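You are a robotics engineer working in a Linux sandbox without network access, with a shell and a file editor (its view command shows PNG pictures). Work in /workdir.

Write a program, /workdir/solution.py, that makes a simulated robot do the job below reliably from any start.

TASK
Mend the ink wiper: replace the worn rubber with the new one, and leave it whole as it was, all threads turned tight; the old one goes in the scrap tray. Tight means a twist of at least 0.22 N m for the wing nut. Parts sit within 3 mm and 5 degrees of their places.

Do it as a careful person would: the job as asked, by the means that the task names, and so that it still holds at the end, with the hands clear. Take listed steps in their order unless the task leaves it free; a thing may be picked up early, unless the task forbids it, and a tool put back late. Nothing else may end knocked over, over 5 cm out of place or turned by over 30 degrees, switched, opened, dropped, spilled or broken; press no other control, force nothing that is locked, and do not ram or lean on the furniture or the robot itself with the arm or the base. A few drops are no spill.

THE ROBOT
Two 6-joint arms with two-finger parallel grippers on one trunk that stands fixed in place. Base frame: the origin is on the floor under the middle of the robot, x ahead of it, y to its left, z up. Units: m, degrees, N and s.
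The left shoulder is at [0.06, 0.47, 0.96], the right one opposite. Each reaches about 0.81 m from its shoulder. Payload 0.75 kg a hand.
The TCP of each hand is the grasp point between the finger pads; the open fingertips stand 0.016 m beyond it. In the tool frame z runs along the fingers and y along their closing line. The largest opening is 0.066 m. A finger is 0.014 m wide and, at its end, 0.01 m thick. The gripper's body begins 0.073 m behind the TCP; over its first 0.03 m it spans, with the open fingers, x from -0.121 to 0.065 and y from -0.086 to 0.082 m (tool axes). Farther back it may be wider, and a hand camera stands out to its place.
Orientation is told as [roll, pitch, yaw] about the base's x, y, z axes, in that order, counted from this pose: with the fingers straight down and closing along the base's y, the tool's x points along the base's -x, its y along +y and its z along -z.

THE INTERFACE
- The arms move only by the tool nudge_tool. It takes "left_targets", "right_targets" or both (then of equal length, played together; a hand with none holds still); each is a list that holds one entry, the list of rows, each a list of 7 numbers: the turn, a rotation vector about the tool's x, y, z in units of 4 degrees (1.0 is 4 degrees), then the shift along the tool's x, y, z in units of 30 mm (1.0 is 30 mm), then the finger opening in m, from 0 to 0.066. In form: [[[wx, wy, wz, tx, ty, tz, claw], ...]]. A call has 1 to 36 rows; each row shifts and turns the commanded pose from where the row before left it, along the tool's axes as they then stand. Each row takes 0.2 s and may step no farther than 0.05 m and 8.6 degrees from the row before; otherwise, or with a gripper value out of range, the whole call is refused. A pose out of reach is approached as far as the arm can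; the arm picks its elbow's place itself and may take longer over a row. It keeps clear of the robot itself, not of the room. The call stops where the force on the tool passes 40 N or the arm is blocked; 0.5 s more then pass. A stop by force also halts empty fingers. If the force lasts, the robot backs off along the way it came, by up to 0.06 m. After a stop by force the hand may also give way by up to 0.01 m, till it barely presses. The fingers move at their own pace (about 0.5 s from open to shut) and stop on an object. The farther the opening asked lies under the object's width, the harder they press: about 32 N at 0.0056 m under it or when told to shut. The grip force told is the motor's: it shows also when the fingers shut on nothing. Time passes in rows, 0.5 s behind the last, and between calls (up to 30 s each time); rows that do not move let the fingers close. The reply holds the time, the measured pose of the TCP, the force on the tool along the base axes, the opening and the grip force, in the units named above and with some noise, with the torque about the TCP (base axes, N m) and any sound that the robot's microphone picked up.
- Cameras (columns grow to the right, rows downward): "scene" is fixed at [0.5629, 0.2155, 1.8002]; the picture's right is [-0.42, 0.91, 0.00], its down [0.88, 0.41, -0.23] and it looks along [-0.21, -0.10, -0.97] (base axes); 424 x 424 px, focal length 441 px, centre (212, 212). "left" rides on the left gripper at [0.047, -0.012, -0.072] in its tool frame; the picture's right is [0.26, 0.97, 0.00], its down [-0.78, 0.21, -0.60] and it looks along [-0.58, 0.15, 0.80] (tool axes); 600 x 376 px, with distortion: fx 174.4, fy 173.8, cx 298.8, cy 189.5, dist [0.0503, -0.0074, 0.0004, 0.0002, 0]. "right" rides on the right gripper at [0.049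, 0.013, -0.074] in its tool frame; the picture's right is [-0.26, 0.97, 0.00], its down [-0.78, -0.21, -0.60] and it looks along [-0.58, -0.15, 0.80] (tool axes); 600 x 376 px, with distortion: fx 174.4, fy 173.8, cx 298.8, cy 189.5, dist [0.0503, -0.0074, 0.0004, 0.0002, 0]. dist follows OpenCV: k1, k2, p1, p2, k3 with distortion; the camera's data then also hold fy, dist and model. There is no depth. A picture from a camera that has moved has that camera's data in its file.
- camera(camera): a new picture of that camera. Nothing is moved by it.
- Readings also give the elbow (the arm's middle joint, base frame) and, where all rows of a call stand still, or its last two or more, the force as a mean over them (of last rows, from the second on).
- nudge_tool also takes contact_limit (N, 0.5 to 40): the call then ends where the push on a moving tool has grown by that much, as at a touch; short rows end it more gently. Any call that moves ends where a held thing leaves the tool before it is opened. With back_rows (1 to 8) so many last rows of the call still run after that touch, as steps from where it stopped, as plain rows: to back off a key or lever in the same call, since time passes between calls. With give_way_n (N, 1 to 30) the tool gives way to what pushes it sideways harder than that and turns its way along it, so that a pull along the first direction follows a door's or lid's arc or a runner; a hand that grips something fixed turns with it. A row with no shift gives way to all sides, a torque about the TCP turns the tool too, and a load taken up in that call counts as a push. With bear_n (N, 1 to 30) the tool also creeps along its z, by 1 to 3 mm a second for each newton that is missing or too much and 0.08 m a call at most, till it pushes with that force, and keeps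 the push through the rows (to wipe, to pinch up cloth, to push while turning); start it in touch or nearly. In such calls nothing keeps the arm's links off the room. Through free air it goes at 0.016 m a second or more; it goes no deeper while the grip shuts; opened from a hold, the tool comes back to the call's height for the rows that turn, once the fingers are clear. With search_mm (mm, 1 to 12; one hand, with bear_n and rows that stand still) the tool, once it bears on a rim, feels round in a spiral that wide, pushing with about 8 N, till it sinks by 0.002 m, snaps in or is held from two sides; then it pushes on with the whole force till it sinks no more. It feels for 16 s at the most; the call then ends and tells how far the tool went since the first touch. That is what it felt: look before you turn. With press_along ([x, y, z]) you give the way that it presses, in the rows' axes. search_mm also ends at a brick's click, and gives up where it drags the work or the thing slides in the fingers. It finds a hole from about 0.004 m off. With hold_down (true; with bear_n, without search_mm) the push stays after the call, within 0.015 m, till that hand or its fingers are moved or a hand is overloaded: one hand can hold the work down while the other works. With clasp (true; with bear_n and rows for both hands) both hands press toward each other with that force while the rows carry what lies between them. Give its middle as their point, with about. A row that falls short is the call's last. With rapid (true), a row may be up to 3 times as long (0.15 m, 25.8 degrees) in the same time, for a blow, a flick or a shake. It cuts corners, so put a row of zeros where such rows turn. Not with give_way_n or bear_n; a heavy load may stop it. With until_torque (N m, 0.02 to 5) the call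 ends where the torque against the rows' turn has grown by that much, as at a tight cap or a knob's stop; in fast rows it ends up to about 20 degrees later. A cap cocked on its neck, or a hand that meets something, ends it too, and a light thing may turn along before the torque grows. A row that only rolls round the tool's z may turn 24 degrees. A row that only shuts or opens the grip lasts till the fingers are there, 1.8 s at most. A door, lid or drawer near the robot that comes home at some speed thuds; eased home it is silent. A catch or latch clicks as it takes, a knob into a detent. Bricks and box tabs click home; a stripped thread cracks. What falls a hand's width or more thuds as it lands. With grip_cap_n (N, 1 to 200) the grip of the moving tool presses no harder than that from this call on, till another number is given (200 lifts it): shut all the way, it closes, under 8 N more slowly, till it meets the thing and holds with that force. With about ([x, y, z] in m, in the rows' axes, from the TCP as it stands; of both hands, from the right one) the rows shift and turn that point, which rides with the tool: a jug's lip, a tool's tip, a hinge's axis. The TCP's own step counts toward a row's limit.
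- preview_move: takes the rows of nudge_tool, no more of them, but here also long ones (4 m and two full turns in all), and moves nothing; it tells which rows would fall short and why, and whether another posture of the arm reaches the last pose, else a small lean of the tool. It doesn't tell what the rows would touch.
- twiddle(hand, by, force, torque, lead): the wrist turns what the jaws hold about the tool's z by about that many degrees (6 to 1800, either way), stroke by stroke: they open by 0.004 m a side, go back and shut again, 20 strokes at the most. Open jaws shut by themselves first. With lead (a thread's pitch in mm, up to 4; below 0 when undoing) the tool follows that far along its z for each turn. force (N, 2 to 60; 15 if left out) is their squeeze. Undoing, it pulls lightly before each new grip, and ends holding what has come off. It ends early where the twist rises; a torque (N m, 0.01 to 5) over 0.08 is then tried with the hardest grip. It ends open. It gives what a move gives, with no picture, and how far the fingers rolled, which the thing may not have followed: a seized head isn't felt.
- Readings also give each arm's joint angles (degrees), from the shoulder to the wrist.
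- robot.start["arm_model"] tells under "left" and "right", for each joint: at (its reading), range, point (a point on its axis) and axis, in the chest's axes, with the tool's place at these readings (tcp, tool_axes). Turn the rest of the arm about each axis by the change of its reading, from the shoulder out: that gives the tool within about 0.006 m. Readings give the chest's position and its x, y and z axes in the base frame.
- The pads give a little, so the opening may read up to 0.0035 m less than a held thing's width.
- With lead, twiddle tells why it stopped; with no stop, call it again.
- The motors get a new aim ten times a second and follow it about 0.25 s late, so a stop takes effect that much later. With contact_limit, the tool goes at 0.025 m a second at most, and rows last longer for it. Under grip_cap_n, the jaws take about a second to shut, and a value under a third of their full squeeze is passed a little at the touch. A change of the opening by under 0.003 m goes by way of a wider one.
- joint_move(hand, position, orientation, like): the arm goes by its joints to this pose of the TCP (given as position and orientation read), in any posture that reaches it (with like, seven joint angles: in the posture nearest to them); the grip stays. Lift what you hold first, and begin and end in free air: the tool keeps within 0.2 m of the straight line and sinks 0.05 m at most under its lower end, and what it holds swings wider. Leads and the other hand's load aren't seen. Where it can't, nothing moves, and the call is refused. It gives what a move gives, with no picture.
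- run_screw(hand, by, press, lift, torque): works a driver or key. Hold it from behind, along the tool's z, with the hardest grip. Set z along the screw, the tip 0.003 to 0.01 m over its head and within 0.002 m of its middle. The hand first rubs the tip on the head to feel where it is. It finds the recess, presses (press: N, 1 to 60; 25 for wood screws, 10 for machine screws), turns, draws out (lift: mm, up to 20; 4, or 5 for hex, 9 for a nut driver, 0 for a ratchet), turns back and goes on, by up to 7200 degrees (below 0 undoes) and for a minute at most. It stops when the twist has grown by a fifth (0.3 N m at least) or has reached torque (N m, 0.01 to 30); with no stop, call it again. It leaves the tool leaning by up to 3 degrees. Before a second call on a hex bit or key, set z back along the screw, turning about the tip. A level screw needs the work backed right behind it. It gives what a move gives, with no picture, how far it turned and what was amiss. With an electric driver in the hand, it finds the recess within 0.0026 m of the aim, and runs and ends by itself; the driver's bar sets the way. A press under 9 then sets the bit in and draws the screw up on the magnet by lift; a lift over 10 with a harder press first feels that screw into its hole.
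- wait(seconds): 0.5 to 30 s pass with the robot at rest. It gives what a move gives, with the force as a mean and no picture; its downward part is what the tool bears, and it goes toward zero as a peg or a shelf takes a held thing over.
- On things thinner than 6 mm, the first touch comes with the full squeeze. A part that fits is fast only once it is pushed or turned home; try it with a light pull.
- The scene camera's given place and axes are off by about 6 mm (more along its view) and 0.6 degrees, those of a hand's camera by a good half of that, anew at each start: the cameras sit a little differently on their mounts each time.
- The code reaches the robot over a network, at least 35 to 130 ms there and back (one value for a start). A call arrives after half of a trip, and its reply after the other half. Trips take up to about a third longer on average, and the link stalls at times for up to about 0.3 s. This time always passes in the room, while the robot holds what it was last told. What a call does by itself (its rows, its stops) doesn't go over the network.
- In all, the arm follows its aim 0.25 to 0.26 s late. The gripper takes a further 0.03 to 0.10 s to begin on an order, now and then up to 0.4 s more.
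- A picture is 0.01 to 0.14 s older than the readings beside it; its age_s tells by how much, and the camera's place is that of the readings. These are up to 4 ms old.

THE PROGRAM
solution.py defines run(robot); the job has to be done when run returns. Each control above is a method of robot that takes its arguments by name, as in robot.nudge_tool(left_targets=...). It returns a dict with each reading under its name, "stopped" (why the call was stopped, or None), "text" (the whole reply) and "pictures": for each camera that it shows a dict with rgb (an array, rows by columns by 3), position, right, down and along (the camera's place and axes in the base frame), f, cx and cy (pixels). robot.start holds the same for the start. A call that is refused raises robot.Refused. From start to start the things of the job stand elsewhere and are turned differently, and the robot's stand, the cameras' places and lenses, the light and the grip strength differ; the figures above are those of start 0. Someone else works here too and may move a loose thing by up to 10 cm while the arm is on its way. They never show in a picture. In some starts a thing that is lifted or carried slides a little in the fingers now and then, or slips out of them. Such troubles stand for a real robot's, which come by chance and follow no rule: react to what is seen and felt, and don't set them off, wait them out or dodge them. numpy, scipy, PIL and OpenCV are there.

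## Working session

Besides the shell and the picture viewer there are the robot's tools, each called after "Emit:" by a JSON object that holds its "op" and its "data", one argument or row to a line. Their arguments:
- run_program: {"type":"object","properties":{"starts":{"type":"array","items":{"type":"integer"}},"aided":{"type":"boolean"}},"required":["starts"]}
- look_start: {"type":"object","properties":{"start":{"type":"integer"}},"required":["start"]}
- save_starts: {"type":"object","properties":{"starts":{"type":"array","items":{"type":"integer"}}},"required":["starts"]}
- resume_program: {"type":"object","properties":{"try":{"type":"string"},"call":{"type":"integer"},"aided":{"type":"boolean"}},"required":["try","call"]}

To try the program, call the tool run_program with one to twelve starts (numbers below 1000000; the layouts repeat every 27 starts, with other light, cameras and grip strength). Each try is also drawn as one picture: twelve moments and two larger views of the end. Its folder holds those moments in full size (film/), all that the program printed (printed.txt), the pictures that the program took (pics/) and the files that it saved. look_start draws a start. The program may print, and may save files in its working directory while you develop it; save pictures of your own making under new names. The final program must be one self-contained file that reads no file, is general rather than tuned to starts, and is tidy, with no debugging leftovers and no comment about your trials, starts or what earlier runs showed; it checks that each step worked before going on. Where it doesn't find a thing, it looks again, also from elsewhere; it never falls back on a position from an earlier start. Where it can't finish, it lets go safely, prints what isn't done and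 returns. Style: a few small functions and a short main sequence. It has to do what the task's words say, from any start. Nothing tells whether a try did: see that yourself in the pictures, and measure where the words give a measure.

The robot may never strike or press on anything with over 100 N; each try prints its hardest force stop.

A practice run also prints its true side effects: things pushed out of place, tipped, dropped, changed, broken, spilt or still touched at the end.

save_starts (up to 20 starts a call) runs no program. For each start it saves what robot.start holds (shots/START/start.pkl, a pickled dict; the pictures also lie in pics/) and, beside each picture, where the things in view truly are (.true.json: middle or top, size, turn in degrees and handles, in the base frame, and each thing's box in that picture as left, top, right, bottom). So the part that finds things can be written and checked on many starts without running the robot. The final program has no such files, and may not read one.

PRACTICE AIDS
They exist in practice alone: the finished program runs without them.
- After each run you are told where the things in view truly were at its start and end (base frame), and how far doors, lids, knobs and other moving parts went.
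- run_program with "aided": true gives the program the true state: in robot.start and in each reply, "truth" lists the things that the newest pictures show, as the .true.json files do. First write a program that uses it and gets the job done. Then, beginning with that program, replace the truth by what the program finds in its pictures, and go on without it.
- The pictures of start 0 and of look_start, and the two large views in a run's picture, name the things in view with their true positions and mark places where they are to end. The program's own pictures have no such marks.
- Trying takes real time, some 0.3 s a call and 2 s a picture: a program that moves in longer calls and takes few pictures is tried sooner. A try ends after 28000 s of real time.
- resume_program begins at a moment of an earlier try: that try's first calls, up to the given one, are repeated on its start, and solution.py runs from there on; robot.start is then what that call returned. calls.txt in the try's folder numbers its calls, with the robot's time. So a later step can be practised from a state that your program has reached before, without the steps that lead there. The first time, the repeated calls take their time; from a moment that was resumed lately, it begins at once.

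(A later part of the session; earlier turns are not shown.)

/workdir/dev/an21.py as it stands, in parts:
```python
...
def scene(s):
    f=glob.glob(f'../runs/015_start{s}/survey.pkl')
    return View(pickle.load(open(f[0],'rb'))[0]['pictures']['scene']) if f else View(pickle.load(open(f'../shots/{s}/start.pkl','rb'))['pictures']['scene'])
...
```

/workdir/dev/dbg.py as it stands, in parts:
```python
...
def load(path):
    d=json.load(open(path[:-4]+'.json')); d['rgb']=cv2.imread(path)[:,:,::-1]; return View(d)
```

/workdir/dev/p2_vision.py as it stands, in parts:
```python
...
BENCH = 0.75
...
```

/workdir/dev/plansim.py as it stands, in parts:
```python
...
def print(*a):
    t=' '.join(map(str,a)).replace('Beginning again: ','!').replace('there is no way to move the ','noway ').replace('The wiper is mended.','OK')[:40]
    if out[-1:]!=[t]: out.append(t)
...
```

View /workdir/dev/b.png

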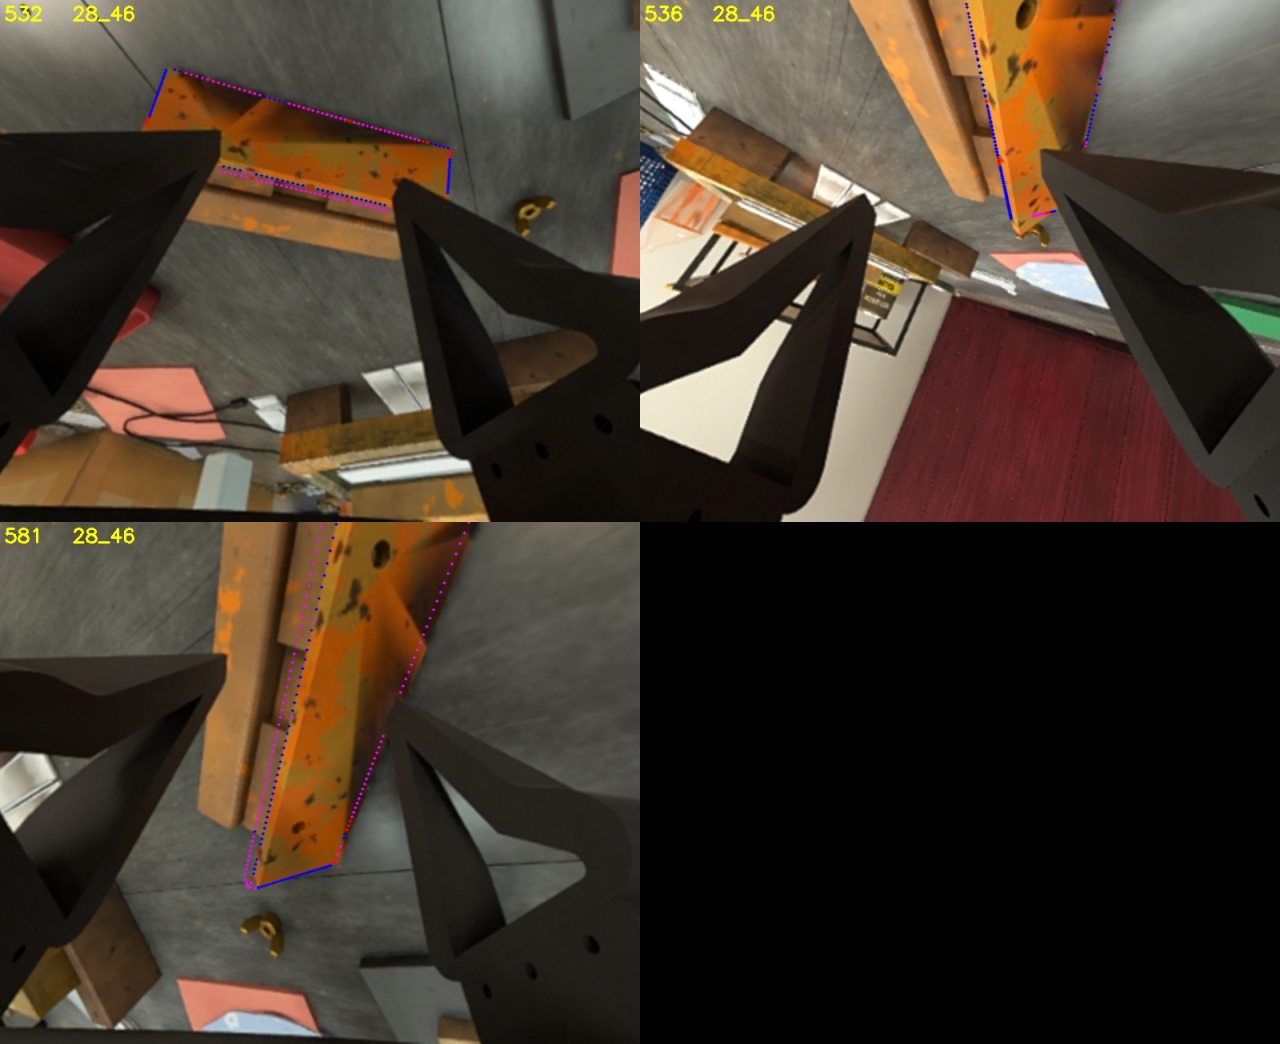

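```bash
cd /workdir/dev; cat > an51.py <<'E'
exec(open('/workdir/dev/dbg.py').read())
np.set_printoptions(precision=0)
for run in sorted(glob.glob('/workdir/runs/02[5-9]_*')):
    try: S=pickle.load(open(run+'/shots.pkl','rb')); Z=pickle.load(open(run+'/sends.pkl','rb'))
    except Exception: continue
    last={}
    for s in S:
        names=[t['name'] for t in s['truth'] or []]
        for t in s['truth'] or []:
            n=t['name']
            if n not in('wiper handle','scrap tray','spares board','new rubber','clamp bar','worn rubber'): continue
            c=np.array(t['centre'])
            if n in last and np.linalg.norm(c-last[n][1])>.015:
                zs=[z for z in Z if last[n][0]<=z['call']<=s['call']]
                held={z['held'] for z in zs}
                if not ({'wiper',n}&held) and not (n!='scrap tray' and n!='spares board' and n in L if False else False):
                    print(run[-11:],n,last[n][0],s['call'],(c-last[n][1])*1000,'held',held-{''},'minz',round((min([z['z'] for z in zs] or [1])-BENCH)*1000))
            last[n]=(s['call'],c)
E
python an51.py | grep -vE "028_start(46|40|38)" | head -40
```

```text
/026_start0 wiper handle 301 324 [-34.  -5.   0.] held {'wing nut'} minz 49
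/026_start0 clamp bar 301 324 [-27. -16.   0.] held {'wing nut'} minz 49
/026_start0 worn rubber 301 324 [-23. -22.   0.] held {'wing nut'} minz 49
/026_start0 wiper handle 324 332 [-33. -47.   0.] held {'wing nut'} minz 53
/026_start0 clamp bar 324 332 [-11. -52.   0.] held {'wing nut'} minz 53
/026_start0 worn rubber 324 332 [ -1. -54.   0.] held {'wing nut'} minz 53
/026_start0 wiper handle 332 347 [  8. -33.   0.] held {'wing nut'} minz 49
/026_start0 clamp bar 332 347 [ 19. -26.   0.] held {'wing nut'} minz 49
/026_start0 worn rubber 332 347 [ 25. -23.   0.] held {'wing nut'} minz 49
/026_start7 wiper handle 249 275 [-16.   6.   0.] held {'wing nut'} minz 45
/026_start7 worn rubber 249 275 [-15.  -3.   0.] held {'wing nut'} minz 45
/026_start7 wiper handle 275 296 [-27.   2.   0.] held {'wing nut'} minz 49
/026_start7 clamp bar 275 296 [-23.  -9.   0.] held {'wing nut'} minz 49
/026_start7 worn rubber 275 296 [-21. -14.   0.] held {'wing nut'} minz 49
/026_start7 wiper handle 354 363 [-16.  -8.   0.] held {'wing nut'} minz 55
/026_start7 worn rubber 354 363 [ -7. -14.   0.] held {'wing nut'} minz 55
/026_start8 wiper handle 232 259 [-11. -12.   0.] held {'wing nut'} minz 49
/026_start8 worn rubber 232 259 [ -3. -15.   0.] held {'wing nut'} minz 49
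027_start49 worn rubber 506 517 [ -3.  -4. -23.] held set() minz 89
028_start33 wiper handle 1157 1180 [-67.   6.   0.] held {'wing nut'} minz 55
028_start33 new rubber 1157 1180 [-52.  35.   0.] held {'wing nut'} minz 55
028_start33 clamp bar 1157 1180 [-57.  26.   0.] held {'wing nut'} minz 55
028_start34 worn rubber 1493 1531 [  9.   3. -19.] held set() minz 33
028_start34 scrap tray 1493 1531 [  33. -116.    0.] held set() minz 33
028_start34 worn rubber 1533 1535 [-53. -42.   0.] held set() minz 48
028_start34 worn rubber 1535 1538 [-24. -17.   0.] held set() minz 83
028_start49 wiper handle 867 909 [ 6. 19.  0.] held set() minz 30
028_start49 worn rubber 867 909 [11. 19.  0.] held set() minz 30
028_start49 scrap tray 867 909 [13. 31.  0.] held set() minz 30
028_start49 scrap tray 930 933 [47. -4. 80.] held {'worn rubber'} minz 82
029_start75 wiper handle 48 63 [-20.   7. -12.] held set() minz 63
029_start75 clamp bar 48 63 [-20.   8. -12.] held set() minz 63
029_start75 worn rubber 48 63 [-20.   8. -12.] held set() minz 63
029_start79 wiper handle 870 873 [-43. 103.  22.] held {'wing nut'} minz 83
029_start79 new rubber 870 873 [ 19. 114.  38.] held {'wing nut'} minz 83
029_start79 clamp bar 870 873 [ -6. 108.  31.] held {'wing nut'} minz 83
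029_start79 wiper handle 873 891 [-19. -33.  -7.] held {'wing nut'} minz 48
029_start79 new rubber 873 891 [-26. -18. -17.] held {'wing nut'} minz 48
029_start79 clamp bar 873 891 [-22. -21. -13.] held {'wing nut'} minz 48
029_start79 wiper handle 891 909 [ 64. -70.  30.] held {'wing nut'} minz 46
```

```bash
cd /workdir/dev; mkdir -p old/v29 && cp p*.py z_*.py old/v29/; cat sub.py; cat > an52.py <<'E'
exec(open('/workdir/dev/dbg.py').read())
import sys
items=[]
for d in sorted(glob.glob('/workdir/shots/*'),key=lambda p:int(p.split('/')[-1])):
    t=json.load(open(glob.glob(d+'/pics/*scene.true.json')[0])); t=t if isinstance(t,list) else t.get('things',t)
    items.append((d.split('/')[-1],load(glob.glob(d+'/pics/*scene.png')[0]),t))
for run in sorted(glob.glob('/workdir/runs/02[89]_*')):
    n=int(run.split('start')[1]); f=sorted(glob.glob(run+'/pics/*scene.png'),key=lambda p:int(p.split('/')[-1].split('_')[0]))[1]
    items.append((str(n),load(f),items[n%27][2]))
pickle.dump([(n,v.__dict__,t) for n,v,t in items],open('scenes.pkl','wb'))
print(items[0][2][:2])
E
python an52.py | cut -c1-600
```

```text
def sub(f,*pairs):
    s=open(f).read()
    for a,b in pairs:
        assert s.count(a)>=1,(f,a)
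        s=s.replace(a,b)
    open(f,'w').write(s)
def between(f,a,b,new):
    s=open(f).read(); i=s.index(a); j=s.index(b,i) if b else len(s)
    open(f,'w').write(s[:i]+new+s[j:])
[{'name': 'wiper handle', 'centre': [0.492, 0.048, 0.767], 'size': [0.18, 0.075, 0.033], 'yaw': -92.0, 'tilt': 0, 'foot_top_z': [0.75, 0.783], 'box': [114, 240, 197, 293]}, {'name': 'new rubber', 'centre': [0.415, 0.43, 0.771], 'size': [0.18, 0.05, 0.008], 'yaw': -156.0, 'tilt': 8, 'foot_top_z': [0.758, 0.784], 'box': [307, 260, 335, 341]}]
```

```bash
cd /workdir/dev; wc -l p*.py z_*.py; cat p1_base.py p2_vision.py
```

```text
   83 p1_base.py
  281 p2_vision.py
   57 p2b_fingers.py
   67 p2c_nut.py
  281 p3_arm.py
  199 p4_bench.py
  146 p5_plan.py
  258 p6_job.py
  139 p7_nuts.py
  137 p8_main.py
   60 plansim.py
    2 z_cfg.py
   18 z_chaos.py
  143 z_log.py
    6 z_stop.py
 1877 total
"""Mend the ink wiper: nuts off, bar off, worn rubber to the tray, new rubber on, bar on, nuts tight."""
from collections import namedtuple
from itertools import product

import cv2
import numpy as np
from scipy.ndimage import map_coordinates
from scipy.spatial.transform import Rotation

# ---------------------------------------------------------------- frames


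def frame(rot=np.eye(3), at=(0, 0, 0)):
    T = np.eye(4)
    T[:3, :3], T[:3, 3] = rot, at
    return T


def shift(x=0, y=0, z=0):
    return frame(at=(x, y, z))


def turn(axes, degrees):
    return frame(Rotation.from_euler(axes, degrees, degrees=True).as_matrix())


def twist(v):
    return frame(Rotation.from_rotvec(v[3:]).as_matrix(), v[:3])


def rotvec(T):
    return Rotation.from_matrix(T[:3, :3]).as_rotvec()


def inv(T):
    return frame(T[:3, :3].T, -T[:3, :3].T @ T[:3, 3])


def apply(T, points):
    return np.asarray(points) @ T[:3, :3].T + T[:3, 3]


def unit(v):
    return v / np.maximum(np.linalg.norm(v, axis=-1, keepdims=True), 1e-12)


def heading(T):
    return np.degrees(np.arctan2(T[1, 0], T[0, 0]))


def gap(A, B):
    return np.linalg.norm(A[:3, 3] - B[:3, 3])


def angle(A, B):
    return np.degrees(np.linalg.norm(rotvec(inv(A) @ B)))


def wrap(degrees):
    return (degrees + 180) % 360 - 180


def flat(T, height):
    """The level pose at this height that lies under or over a pose."""
    return shift(*T[:2, 3], height) @ turn('z', heading(T))


def blend(A, B, part):
    return frame(A[:3, :3] @ Rotation.from_rotvec(part * rotvec(inv(A) @ B)).as_matrix(),
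                 A[:3, 3] + part * (B[:3, 3] - A[:3, 3]))


DOWN = frame(np.diag([-1.0, 1.0, -1.0]))


class Trouble(Exception):
    """A step could not be done."""


class NoWay(Trouble):
    """There is no room or reach for a move."""


# ---------------------------------------------------------------- the parts, as boxes
# Each has x along its length, y toward the handle's grip, and its origin underneath, between the studs.

Box = namedtuple('Box', 'low high stuff radius hole', defaults=(0.0, 0.0))
BENCH = 0.75
STUD, STUD_TOP = 0.055, 0.033
BED, THICK = 0.010, 0.008
SEATED, FREE, PITCH = 0.026, 0.032, 0.001  # a nut's height when tight and when off its thread
HANDLE = [Box((-.09, -.0135, 0), (.09, .031, BED), 'wood'),
          Box((-.09, .014, BED), (-.02, .031, .018), 'wood'),
          Box((.02, .014, BED), (.09, .031, .018), 'wood'),
          Box((-.09, .031, 0), (.09, .061, .028), 'wood', radius=.005),
          *(Box((x - .003, -.003, BED), (x + .003, .003, STUD_TOP), 'stud') for x in (-STUD, STUD))]
WORN = [Box((-.09, -.0365, 0), (.09, .0135, THICK), 'worn')]
NEW = [Box((-.09, -.0365, 0), (.09, .0135, THICK), 'new', hole=.0035)]
BAR = [Box((-.09, -.013, 0), (.09, .013, THICK), 'steel', hole=.0035)]
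NUT = [Box((-.016, -.016, 0), (.016, .016, .02), 'nut')]
HELD_NUT = [Box((-.008, -.008, 0), (.008, .008, .01), 'nut'), Box((-.017, -.003, .004), (.017, .003, .021), 'nut')]
TRAY = [Box((-.115, -.055, 0), (.115, .055, .004), 'red'),
        *(Box((-.115, y - .002, 0), (.115, y + .002, .03), 'red') for y in (-.053, .053)),
        *(Box((x - .002, -.055, 0), (x + .002, .055, .03), 'red') for x in (-.113, .113))]
BOARD = [Box((-.11, -.08, 0), (.11, .08, .008), 'bench'),
         *(Box((x - .0055, -.053, .008), (x + .0055, .053, .018), 'ridge') for x in (-.076, .076))]
RING = np.array([(np.cos(a), np.sin(a), 0) for a in np.arange(16) * np.pi / 8])
UNDRAWN = ('stud', 'nut')  # their boxes only hide what is behind them
# Rough colour of the top and of the sides.
COLOURS = {'bench': [(115, 112, 108)] * 2, 'wood': [(220, 155, 100), (120, 80, 45)],
           'worn': [(245, 150, 55), (140, 70, 20)], 'new': [(80, 165, 105), (40, 95, 58)],
           'steel': [(235, 230, 228), (115, 100, 90)], 'red': [(200, 80, 75), (130, 40, 40)],
           'ridge': [(240, 200, 150), (140, 100, 60)], 'stud': [(np.nan,) * 3] * 2, 'nut': [(200, np.nan, 40)] * 2}


def extent(box, degrees):
    """How wide and how high a box stands when it is tilted about its length."""
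    return (np.abs(turn('x', degrees)[:3, :3]) @ np.subtract(box.high, box.low))[1:]


def placed(boxes, x=0, y=0, z=0):
    return [b._replace(low=np.add(b.low, (x, y, z)), high=np.add(b.high, (x, y, z))) for b in boxes]


# ---------------------------------------------------------------- pictures


class View:
    """A picture with its lens, and with the camera's place in the base frame."""

    def __init__(self, picture):
        self.rgb = picture['rgb'].astype(np.float32)
        self.focal = np.array([picture['f'], picture.get('fy', picture['f'])])
        self.centre = np.array([picture['cx'], picture['cy']])
        self.dist = np.array(picture.get('dist', np.zeros(5)), float)
        axes = np.array([picture['right'], picture['down'], picture['along']]).T
        self.pose = frame(Rotation.from_matrix(axes).as_matrix(), picture['position'])
        self.clear = np.ones(self.rgb.shape[:2], np.float32)

    def pixels(self, points):
        """Where points of the base frame show."""
        p = apply(inv(self.pose), points)
        x, y = (p[..., i] / np.maximum(p[..., 2], 1e-3) for i in (0, 1))
        k1, k2, p1, p2, k3 = self.dist
        r = np.minimum(x * x + y * y, 6)
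        g = 1 + r * (k1 + r * (k2 + r * k3))
        bent = [x * g + 2 * p1 * x * y + p2 * (r + 2 * x * x), y * g + p1 * (r + 2 * y * y) + 2 * p2 * x * y]
        return np.stack(bent, -1) * self.focal + self.centre

    def rays(self, pixels):
        lens = np.array([[self.focal[0], 0, self.centre[0]], [0, self.focal[1], self.centre[1]], [0, 0, 1]])
        flat = cv2.undistortPointsIter(np.asarray(pixels, float).reshape(-1, 1, 2), lens, self.dist,
                                       None, None, (cv2.TERM_CRITERIA_COUNT, 12, 0)).reshape(-1, 2)
        return unit(np.c_[flat, np.ones(len(flat))] @ self.pose[:3, :3].T)

    def on_plane(self, pixels, plane):
        """Where these pixels lie on the x-y plane of a frame, in that frame."""
        eye, rays = apply(inv(plane), self.pose[:3, 3]), self.rays(pixels) @ plane[:3, :3]
        return eye - rays * (eye[2] / rays[:, 2:])

    def shows(self, pixels):
        return sample(self.clear, pixels) > .99


def sample(image, pixels):
    if image.ndim == 3:
        return np.stack([sample(image[..., c], pixels) for c in range(image.shape[2])], -1)
    return map_coordinates(image, [pixels[..., 1], pixels[..., 0]], order=1)


def cast(bodies, eye, rays):
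    """The distance at which each ray meets a box of these (boxes, pose) pairs, and the colour there."""
    far = np.full(len(rays), np.inf)
    colour = np.tile(np.array(COLOURS['bench'][0], float), (len(rays), 1))
    for boxes, pose in bodies:
        start, ways = apply(inv(pose), eye), rays @ pose[:3, :3] + 1e-12
        for box in boxes:
            a = (np.add(box.low, .3 * box.radius) - start) / ways
            b = (np.subtract(box.high, .3 * box.radius) - start) / ways
            entry = np.minimum(a, b)
            near = entry.max(1)
            hit = (near > 0) & (near < np.maximum(a, b).min(1)) & (near < far)
            far[hit] = near[hit]
            colour[hit] = np.array(COLOURS[box.stuff], float)[(entry.argmax(1)[hit] != 2).astype(int)]
            x, y, _ = (start + ways * near[:, None]).T
            colour[hit & (np.hypot(np.abs(x) - STUD, y) < box.hole)] = 40
    return far, colour


def box_edges(box, eye, spacing):
    """Points along the edges of a box that face the eye, each with its edge's direction."""
    corners = np.array([np.add(box.low, box.radius), np.subtract(box.high, box.radius)])
    faces = np.array([eye < corners[0], eye > corners[1]])
    for x in (-STUD, STUD) if box.hole else ():
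        yield np.c_[RING * box.hole + (x, 0, box.high[2]), np.roll(RING, 4, 0)]
    for axis in range(3):
        i, j = (axis + 1) % 3, (axis + 2) % 3
        along = np.arange(corners[0, axis] + .002, corners[1, axis] - .0015, spacing / (1 if axis == 0 else 2))
        for a, b in ((0, 0), (0, 1), (1, 0), (1, 1)):
            seen = int(faces[a, i]) + int(faces[b, j])
            if seen == 0 or (seen == 2 and box.radius) or not len(along):
                continue
            points, way, out = np.zeros((len(along), 3)), np.eye(3)[axis], np.zeros(3)
            points[:, axis], points[:, i], points[:, j] = along, corners[a, i], corners[b, j]
            out[i], out[j] = 2 * a - 1, 2 * b - 1
            side = unit(np.cross(way, points[0] - eye))
            yield np.c_[points + box.radius * side * np.sign(side @ out), np.tile(way, (len(along), 1))]


def across(view, points, ways):
    """The pixels of edge points, and the direction across each edge in the picture."""
    pixels = view.pixels(points)
    run = unit(view.pixels(points + 1e-4 * ways) - pixels)
    return pixels, np.c_[run[:, 1], -run[:, 0]]


def expected_edges(view, boxes, pose, others):
    """A body's visible edge points with their edges' directions, the change of colour across each, and its weight."""
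    eye, bodies = view.pose[:3, 3], [(boxes, pose), *others]
    found = np.vstack([np.c_[e, np.full(len(e), box.radius)] for box in boxes if box.stuff not in UNDRAWN
                       for e in box_edges(box, apply(inv(pose), eye), .003)])
    points = apply(pose, found[:, :3])
    pixels, normals = across(view, points, found[:, 3:6] @ pose[:3, :3].T)
    distance = np.linalg.norm(points - eye, axis=1)
    free = cast(bodies, eye, unit(points - eye))[0] > distance - .002 - found[:, 6]
    free &= view.shows(pixels - 3 * normals) & view.shows(pixels + 3 * normals)
    slack = (.5 * found[:, 6] * view.focal[0] / distance)[free, None]  # a rounded edge lies off its box's
    found, pixels, normals = found[free], pixels[free], normals[free]
    if not len(found):
        return found, normals, np.zeros((0, 3)), np.zeros(0)
    a, b, c, d = (cast(bodies, eye, view.rays(pixels + (k + np.sign(k) * slack) * normals))[1] for k in (-3, -1.2, 1.2, 3))
    keep = np.abs(c - b).sum(1) > 1
    alone = np.where(np.abs(a - b).sum(1) + np.abs(d - c).sum(1) < 1, 1, .4)
    return found[keep], normals[keep], (c - b)[keep], alone[keep]


def snap(view, pixels, normals, change, reach):
    """The offset from each pixel to the likeliest step of the expected kind, and whether there is one."""
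    probe = change - .8 * change.mean(1, keepdims=True)
    probe /= (probe * change).sum(1, keepdims=True)
    steps = np.arange(-reach - 2, reach + 2.01, .5)
    profile = (sample(view.rgb, pixels[:, None] + normals[:, None] * steps[:, None]) * probe[:, None]).sum(2)
    rise, steps = profile[:, 4:] - profile[:, :-4], steps[2:-2]
    peak = (rise[:, 1:-1] >= rise[:, :-2]) & (rise[:, 1:-1] > rise[:, 2:])
    score = np.where(peak, rise[:, 1:-1] * np.exp(-.5 * (steps[1:-1] / reach) ** 2), 0)
    n, k = np.arange(len(pixels)), score.argmax(1) + 1
    a, b, c = rise[n, k - 1], rise[n, k], rise[n, k + 1]
    offset = steps[k] + .25 * (a - c) / np.minimum(a - 2 * b + c, -1e-9)
    return offset, (score.max(1) > .12) & view.shows(pixels + normals * offset[:, None])


def settle(misses, scatter, weights, scale, x):
    """Robust least squares for a small twist x, kept near zero by its likely scatter."""
    for _ in range(4):
        miss = misses(x)
        slope = np.stack([(misses(x + d) - miss) / 1e-6 for d in 1e-6 * np.eye(len(x))], 1)
        w = weights / (1 + (miss / scale) ** 2) ** 2 / max(scale, 1) ** 2
        normal = slope.T @ (slope * w[:, None]) + np.diag(1 / np.square(scatter))
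        x = x - np.linalg.solve(normal, slope.T @ (w * miss) + x / np.square(scatter))
    return x, misses(x), np.sqrt(np.diag(np.linalg.inv(normal)))


Fit = namedtuple('Fit', 'pose share count doubt')
# How far a body may be off its guess, along and about its axes; its height and tilt are known more or less well.
UNSURE, FAIR, SURE = ((.01, .01, z, tilt, tilt, .1) for z, tilt in ((.01, .1), (.003, .015), (.0006, .003)))


def fit_edges(view, boxes, guess, others, scatter):
    """Refine a body's pose by its edges; share tells how many were met, of those along it and across it alike."""
    x = np.zeros(6)
    for reach in (8, 8, 6, 4, 3, 2, 2):
        edges, normals, change, alone = expected_edges(view, boxes, guess @ twist(x), others)
        points, lengthwise = edges[:, :3], edges[:, 3] == 1
        if len(points) < 12:
            return Fit(guess, 0, 0, np.ones(6))
        pixels = view.pixels(apply(guess @ twist(x), points))
        offset, met = snap(view, pixels, normals, change, reach)
        pixels += normals * offset[:, None]
        x, miss, doubt = settle(lambda v: ((view.pixels(apply(guess @ twist(v), points)) - pixels) * normals).sum(1),
                                scatter, met * alone, reach / 2.5, x)
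    good = met & (np.abs(miss) < 1)
    shares = [np.average(good[kind], weights=alone[kind]) if kind.sum() > 5 else .3 for kind in (lengthwise, ~lengthwise)]
    return Fit(guess @ twist(x), np.mean(shares), int(good.sum()), doubt)


def plan(view, plane, half, grain):
    """The picture as seen from straight above a plane (rows along its y), and where it is known."""
    x, y = np.meshgrid(*(np.arange(-h, h + grain / 2, grain) for h in np.broadcast_to(half, 2)))
    points = apply(plane, np.stack([x, y, 0 * x], -1))
    pixels = view.pixels(points)
    ahead = unit(points - view.pose[:3, 3]) @ view.pose[:3, 2] > .4
    return sample(view.rgb, pixels), view.shows(pixels) & ahead


def kinds(rgb, known, grain):
    """Masks of the colours that matter, judged against the grey of the bench."""
    level = rgb.mean(-1)
    dull = known & (np.ptp(rgb, axis=-1) < .3 * level) & (level > 30) & (level < 200)
    grey = np.median(rgb[dull], 0) if dull.sum() > 30 else np.full(3, 110.)
    r, g, b = np.moveaxis(rgb * grey.mean() / grey, -1, 0)
    warm = (r - b > .2 * r + 8) & (g - b > .28 * (r - b)) & (r > .9 * g)
    ground = cv2.morphologyEx(r, cv2.MORPH_OPEN, np.ones((int(.011 / grain) * 2 + 1,) * 2))
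    masks = {'ridge': (r > 1.2 * ground + 8) & (r > 1.05 * b) & (g > .72 * r) & (g < 1.05 * r),
             'wood': warm, 'worn': warm * np.where(b < .38 * r, 1, .6), 'new': g - np.maximum(r, .9 * b) > .14 * g + 4,
             'red': (r - b > .25 * r + 8) & ~warm & (r > 1.3 * g),
             'steel': (level > min(1.35 * grey.mean(), 225)) & (np.abs(r - b) < .2 * r + 8) & (g < 1.1 * r)}
    return {name: 1. * mask * known for name, mask in masks.items()}


def stencil(boxes, degrees, grain):
    """For each stuff, where a turned body shows it from above; 'rim' is a band around the body."""
    n = int(.125 / grain)
    x, y = np.meshgrid(*[np.arange(-n, n + 1) * grain] * 2)
    p = np.stack([x, y], -1) @ turn('z', degrees)[:2, :2]
    tops, rim = {}, np.zeros(x.shape, bool)
    for box in sorted(boxes, key=lambda b: b.high[2]):
        outside = np.maximum(box.low[:2] - p, p - box.high[:2]).max(-1)
        tops = {stuff: mask & (outside > 0) for stuff, mask in tops.items()}
        tops[box.stuff] = tops.get(box.stuff, False) | (outside <= 0)
        rim |= outside < .01
    return tops, rim & ~np.any(list(tops.values()), 0)


def search(view, boxes, plane, reach, swing, grain=.002):
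    """Slide and turn a body's outline over a plane to where the colours match; the pose and the match."""
    boxes = [b for b in boxes if b.stuff not in (*UNDRAWN, 'bench')]
    height = max(b.high[2] for b in boxes) - .002
    rgb, known = plan(view, plane @ shift(z=height), np.add(reach, int(.125 / grain) * grain), grain)
    masks, best = kinds(rgb, known, grain), (-1, None)
    coloured = np.max([masks[b.stuff] for b in boxes if b.stuff != 'steel'] or [masks['steel']], 0) == 1
    for degrees in np.arange(-swing, swing + 1, 4.0):
        tops, rim = stencil(boxes, degrees, grain)
        layers = [(masks[stuff] - known * (masks[stuff] + masks['new'] == 0), top) for stuff, top in tops.items()]
        layers.append((-1. * coloured, rim))
        score = sum(cv2.matchTemplate(a.astype(np.float32), b.astype(np.float32), cv2.TM_CCORR) for a, b in layers)
        row, column = np.unravel_index(score.argmax(), score.shape)
        x, y = (np.array([column, row]) - (np.array(score.shape[::-1]) - 1) / 2) * grain
        match = score.max() / sum(top.sum() for top in tops.values())
        if match > best[0]:
            best = match, plane @ shift(x, y) @ turn('z', degrees)
    return best[1], best[0]


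def leaning(view, boxes, level):
    """Poses in which a strip that shows about at this level pose may stand on the bench and lean on something."""
    middle, eye = shift(*np.add(*boxes[0][:2]) / 2), view.pose[:3, 3]
    ray = (level @ middle)[:3, 3] - eye
    for tilt in (30, -30, 48, -48, 66, -66):
        height = BENCH + extent(boxes[0], tilt)[1] / 2
        plane = shift(*eye + ray * (height - eye[2]) / ray[2]) @ turn('xz', (tilt, heading(level))) @ inv(middle)
        pose = search(view, boxes, plane, .03, 4)[0]
        yield right_way_round(view, pose) if boxes is NEW else pose


def right_way_round(view, pose):
    """Of the two ways that a rubber may lie in its outline, the one that has its holes on the dark spots."""
    level = cv2.GaussianBlur(view.rgb[..., 1], (0, 0), .7)
    patch = np.vstack([RING * r for r in (0, .002, .004, .006)])

    def darkness(way):
        around = [sample(level, view.pixels(apply(way, patch + (x, 0, THICK)))) + 1 for x in (-STUD, STUD)]
        return sum(1 - a.min() / np.median(a[-16:]) for a in around if a.min() > 1)

    return max(pose, pose @ shift(y=NEW[0].low[1] + NEW[0].high[1]) @ turn('z', 180), key=darkness)
```

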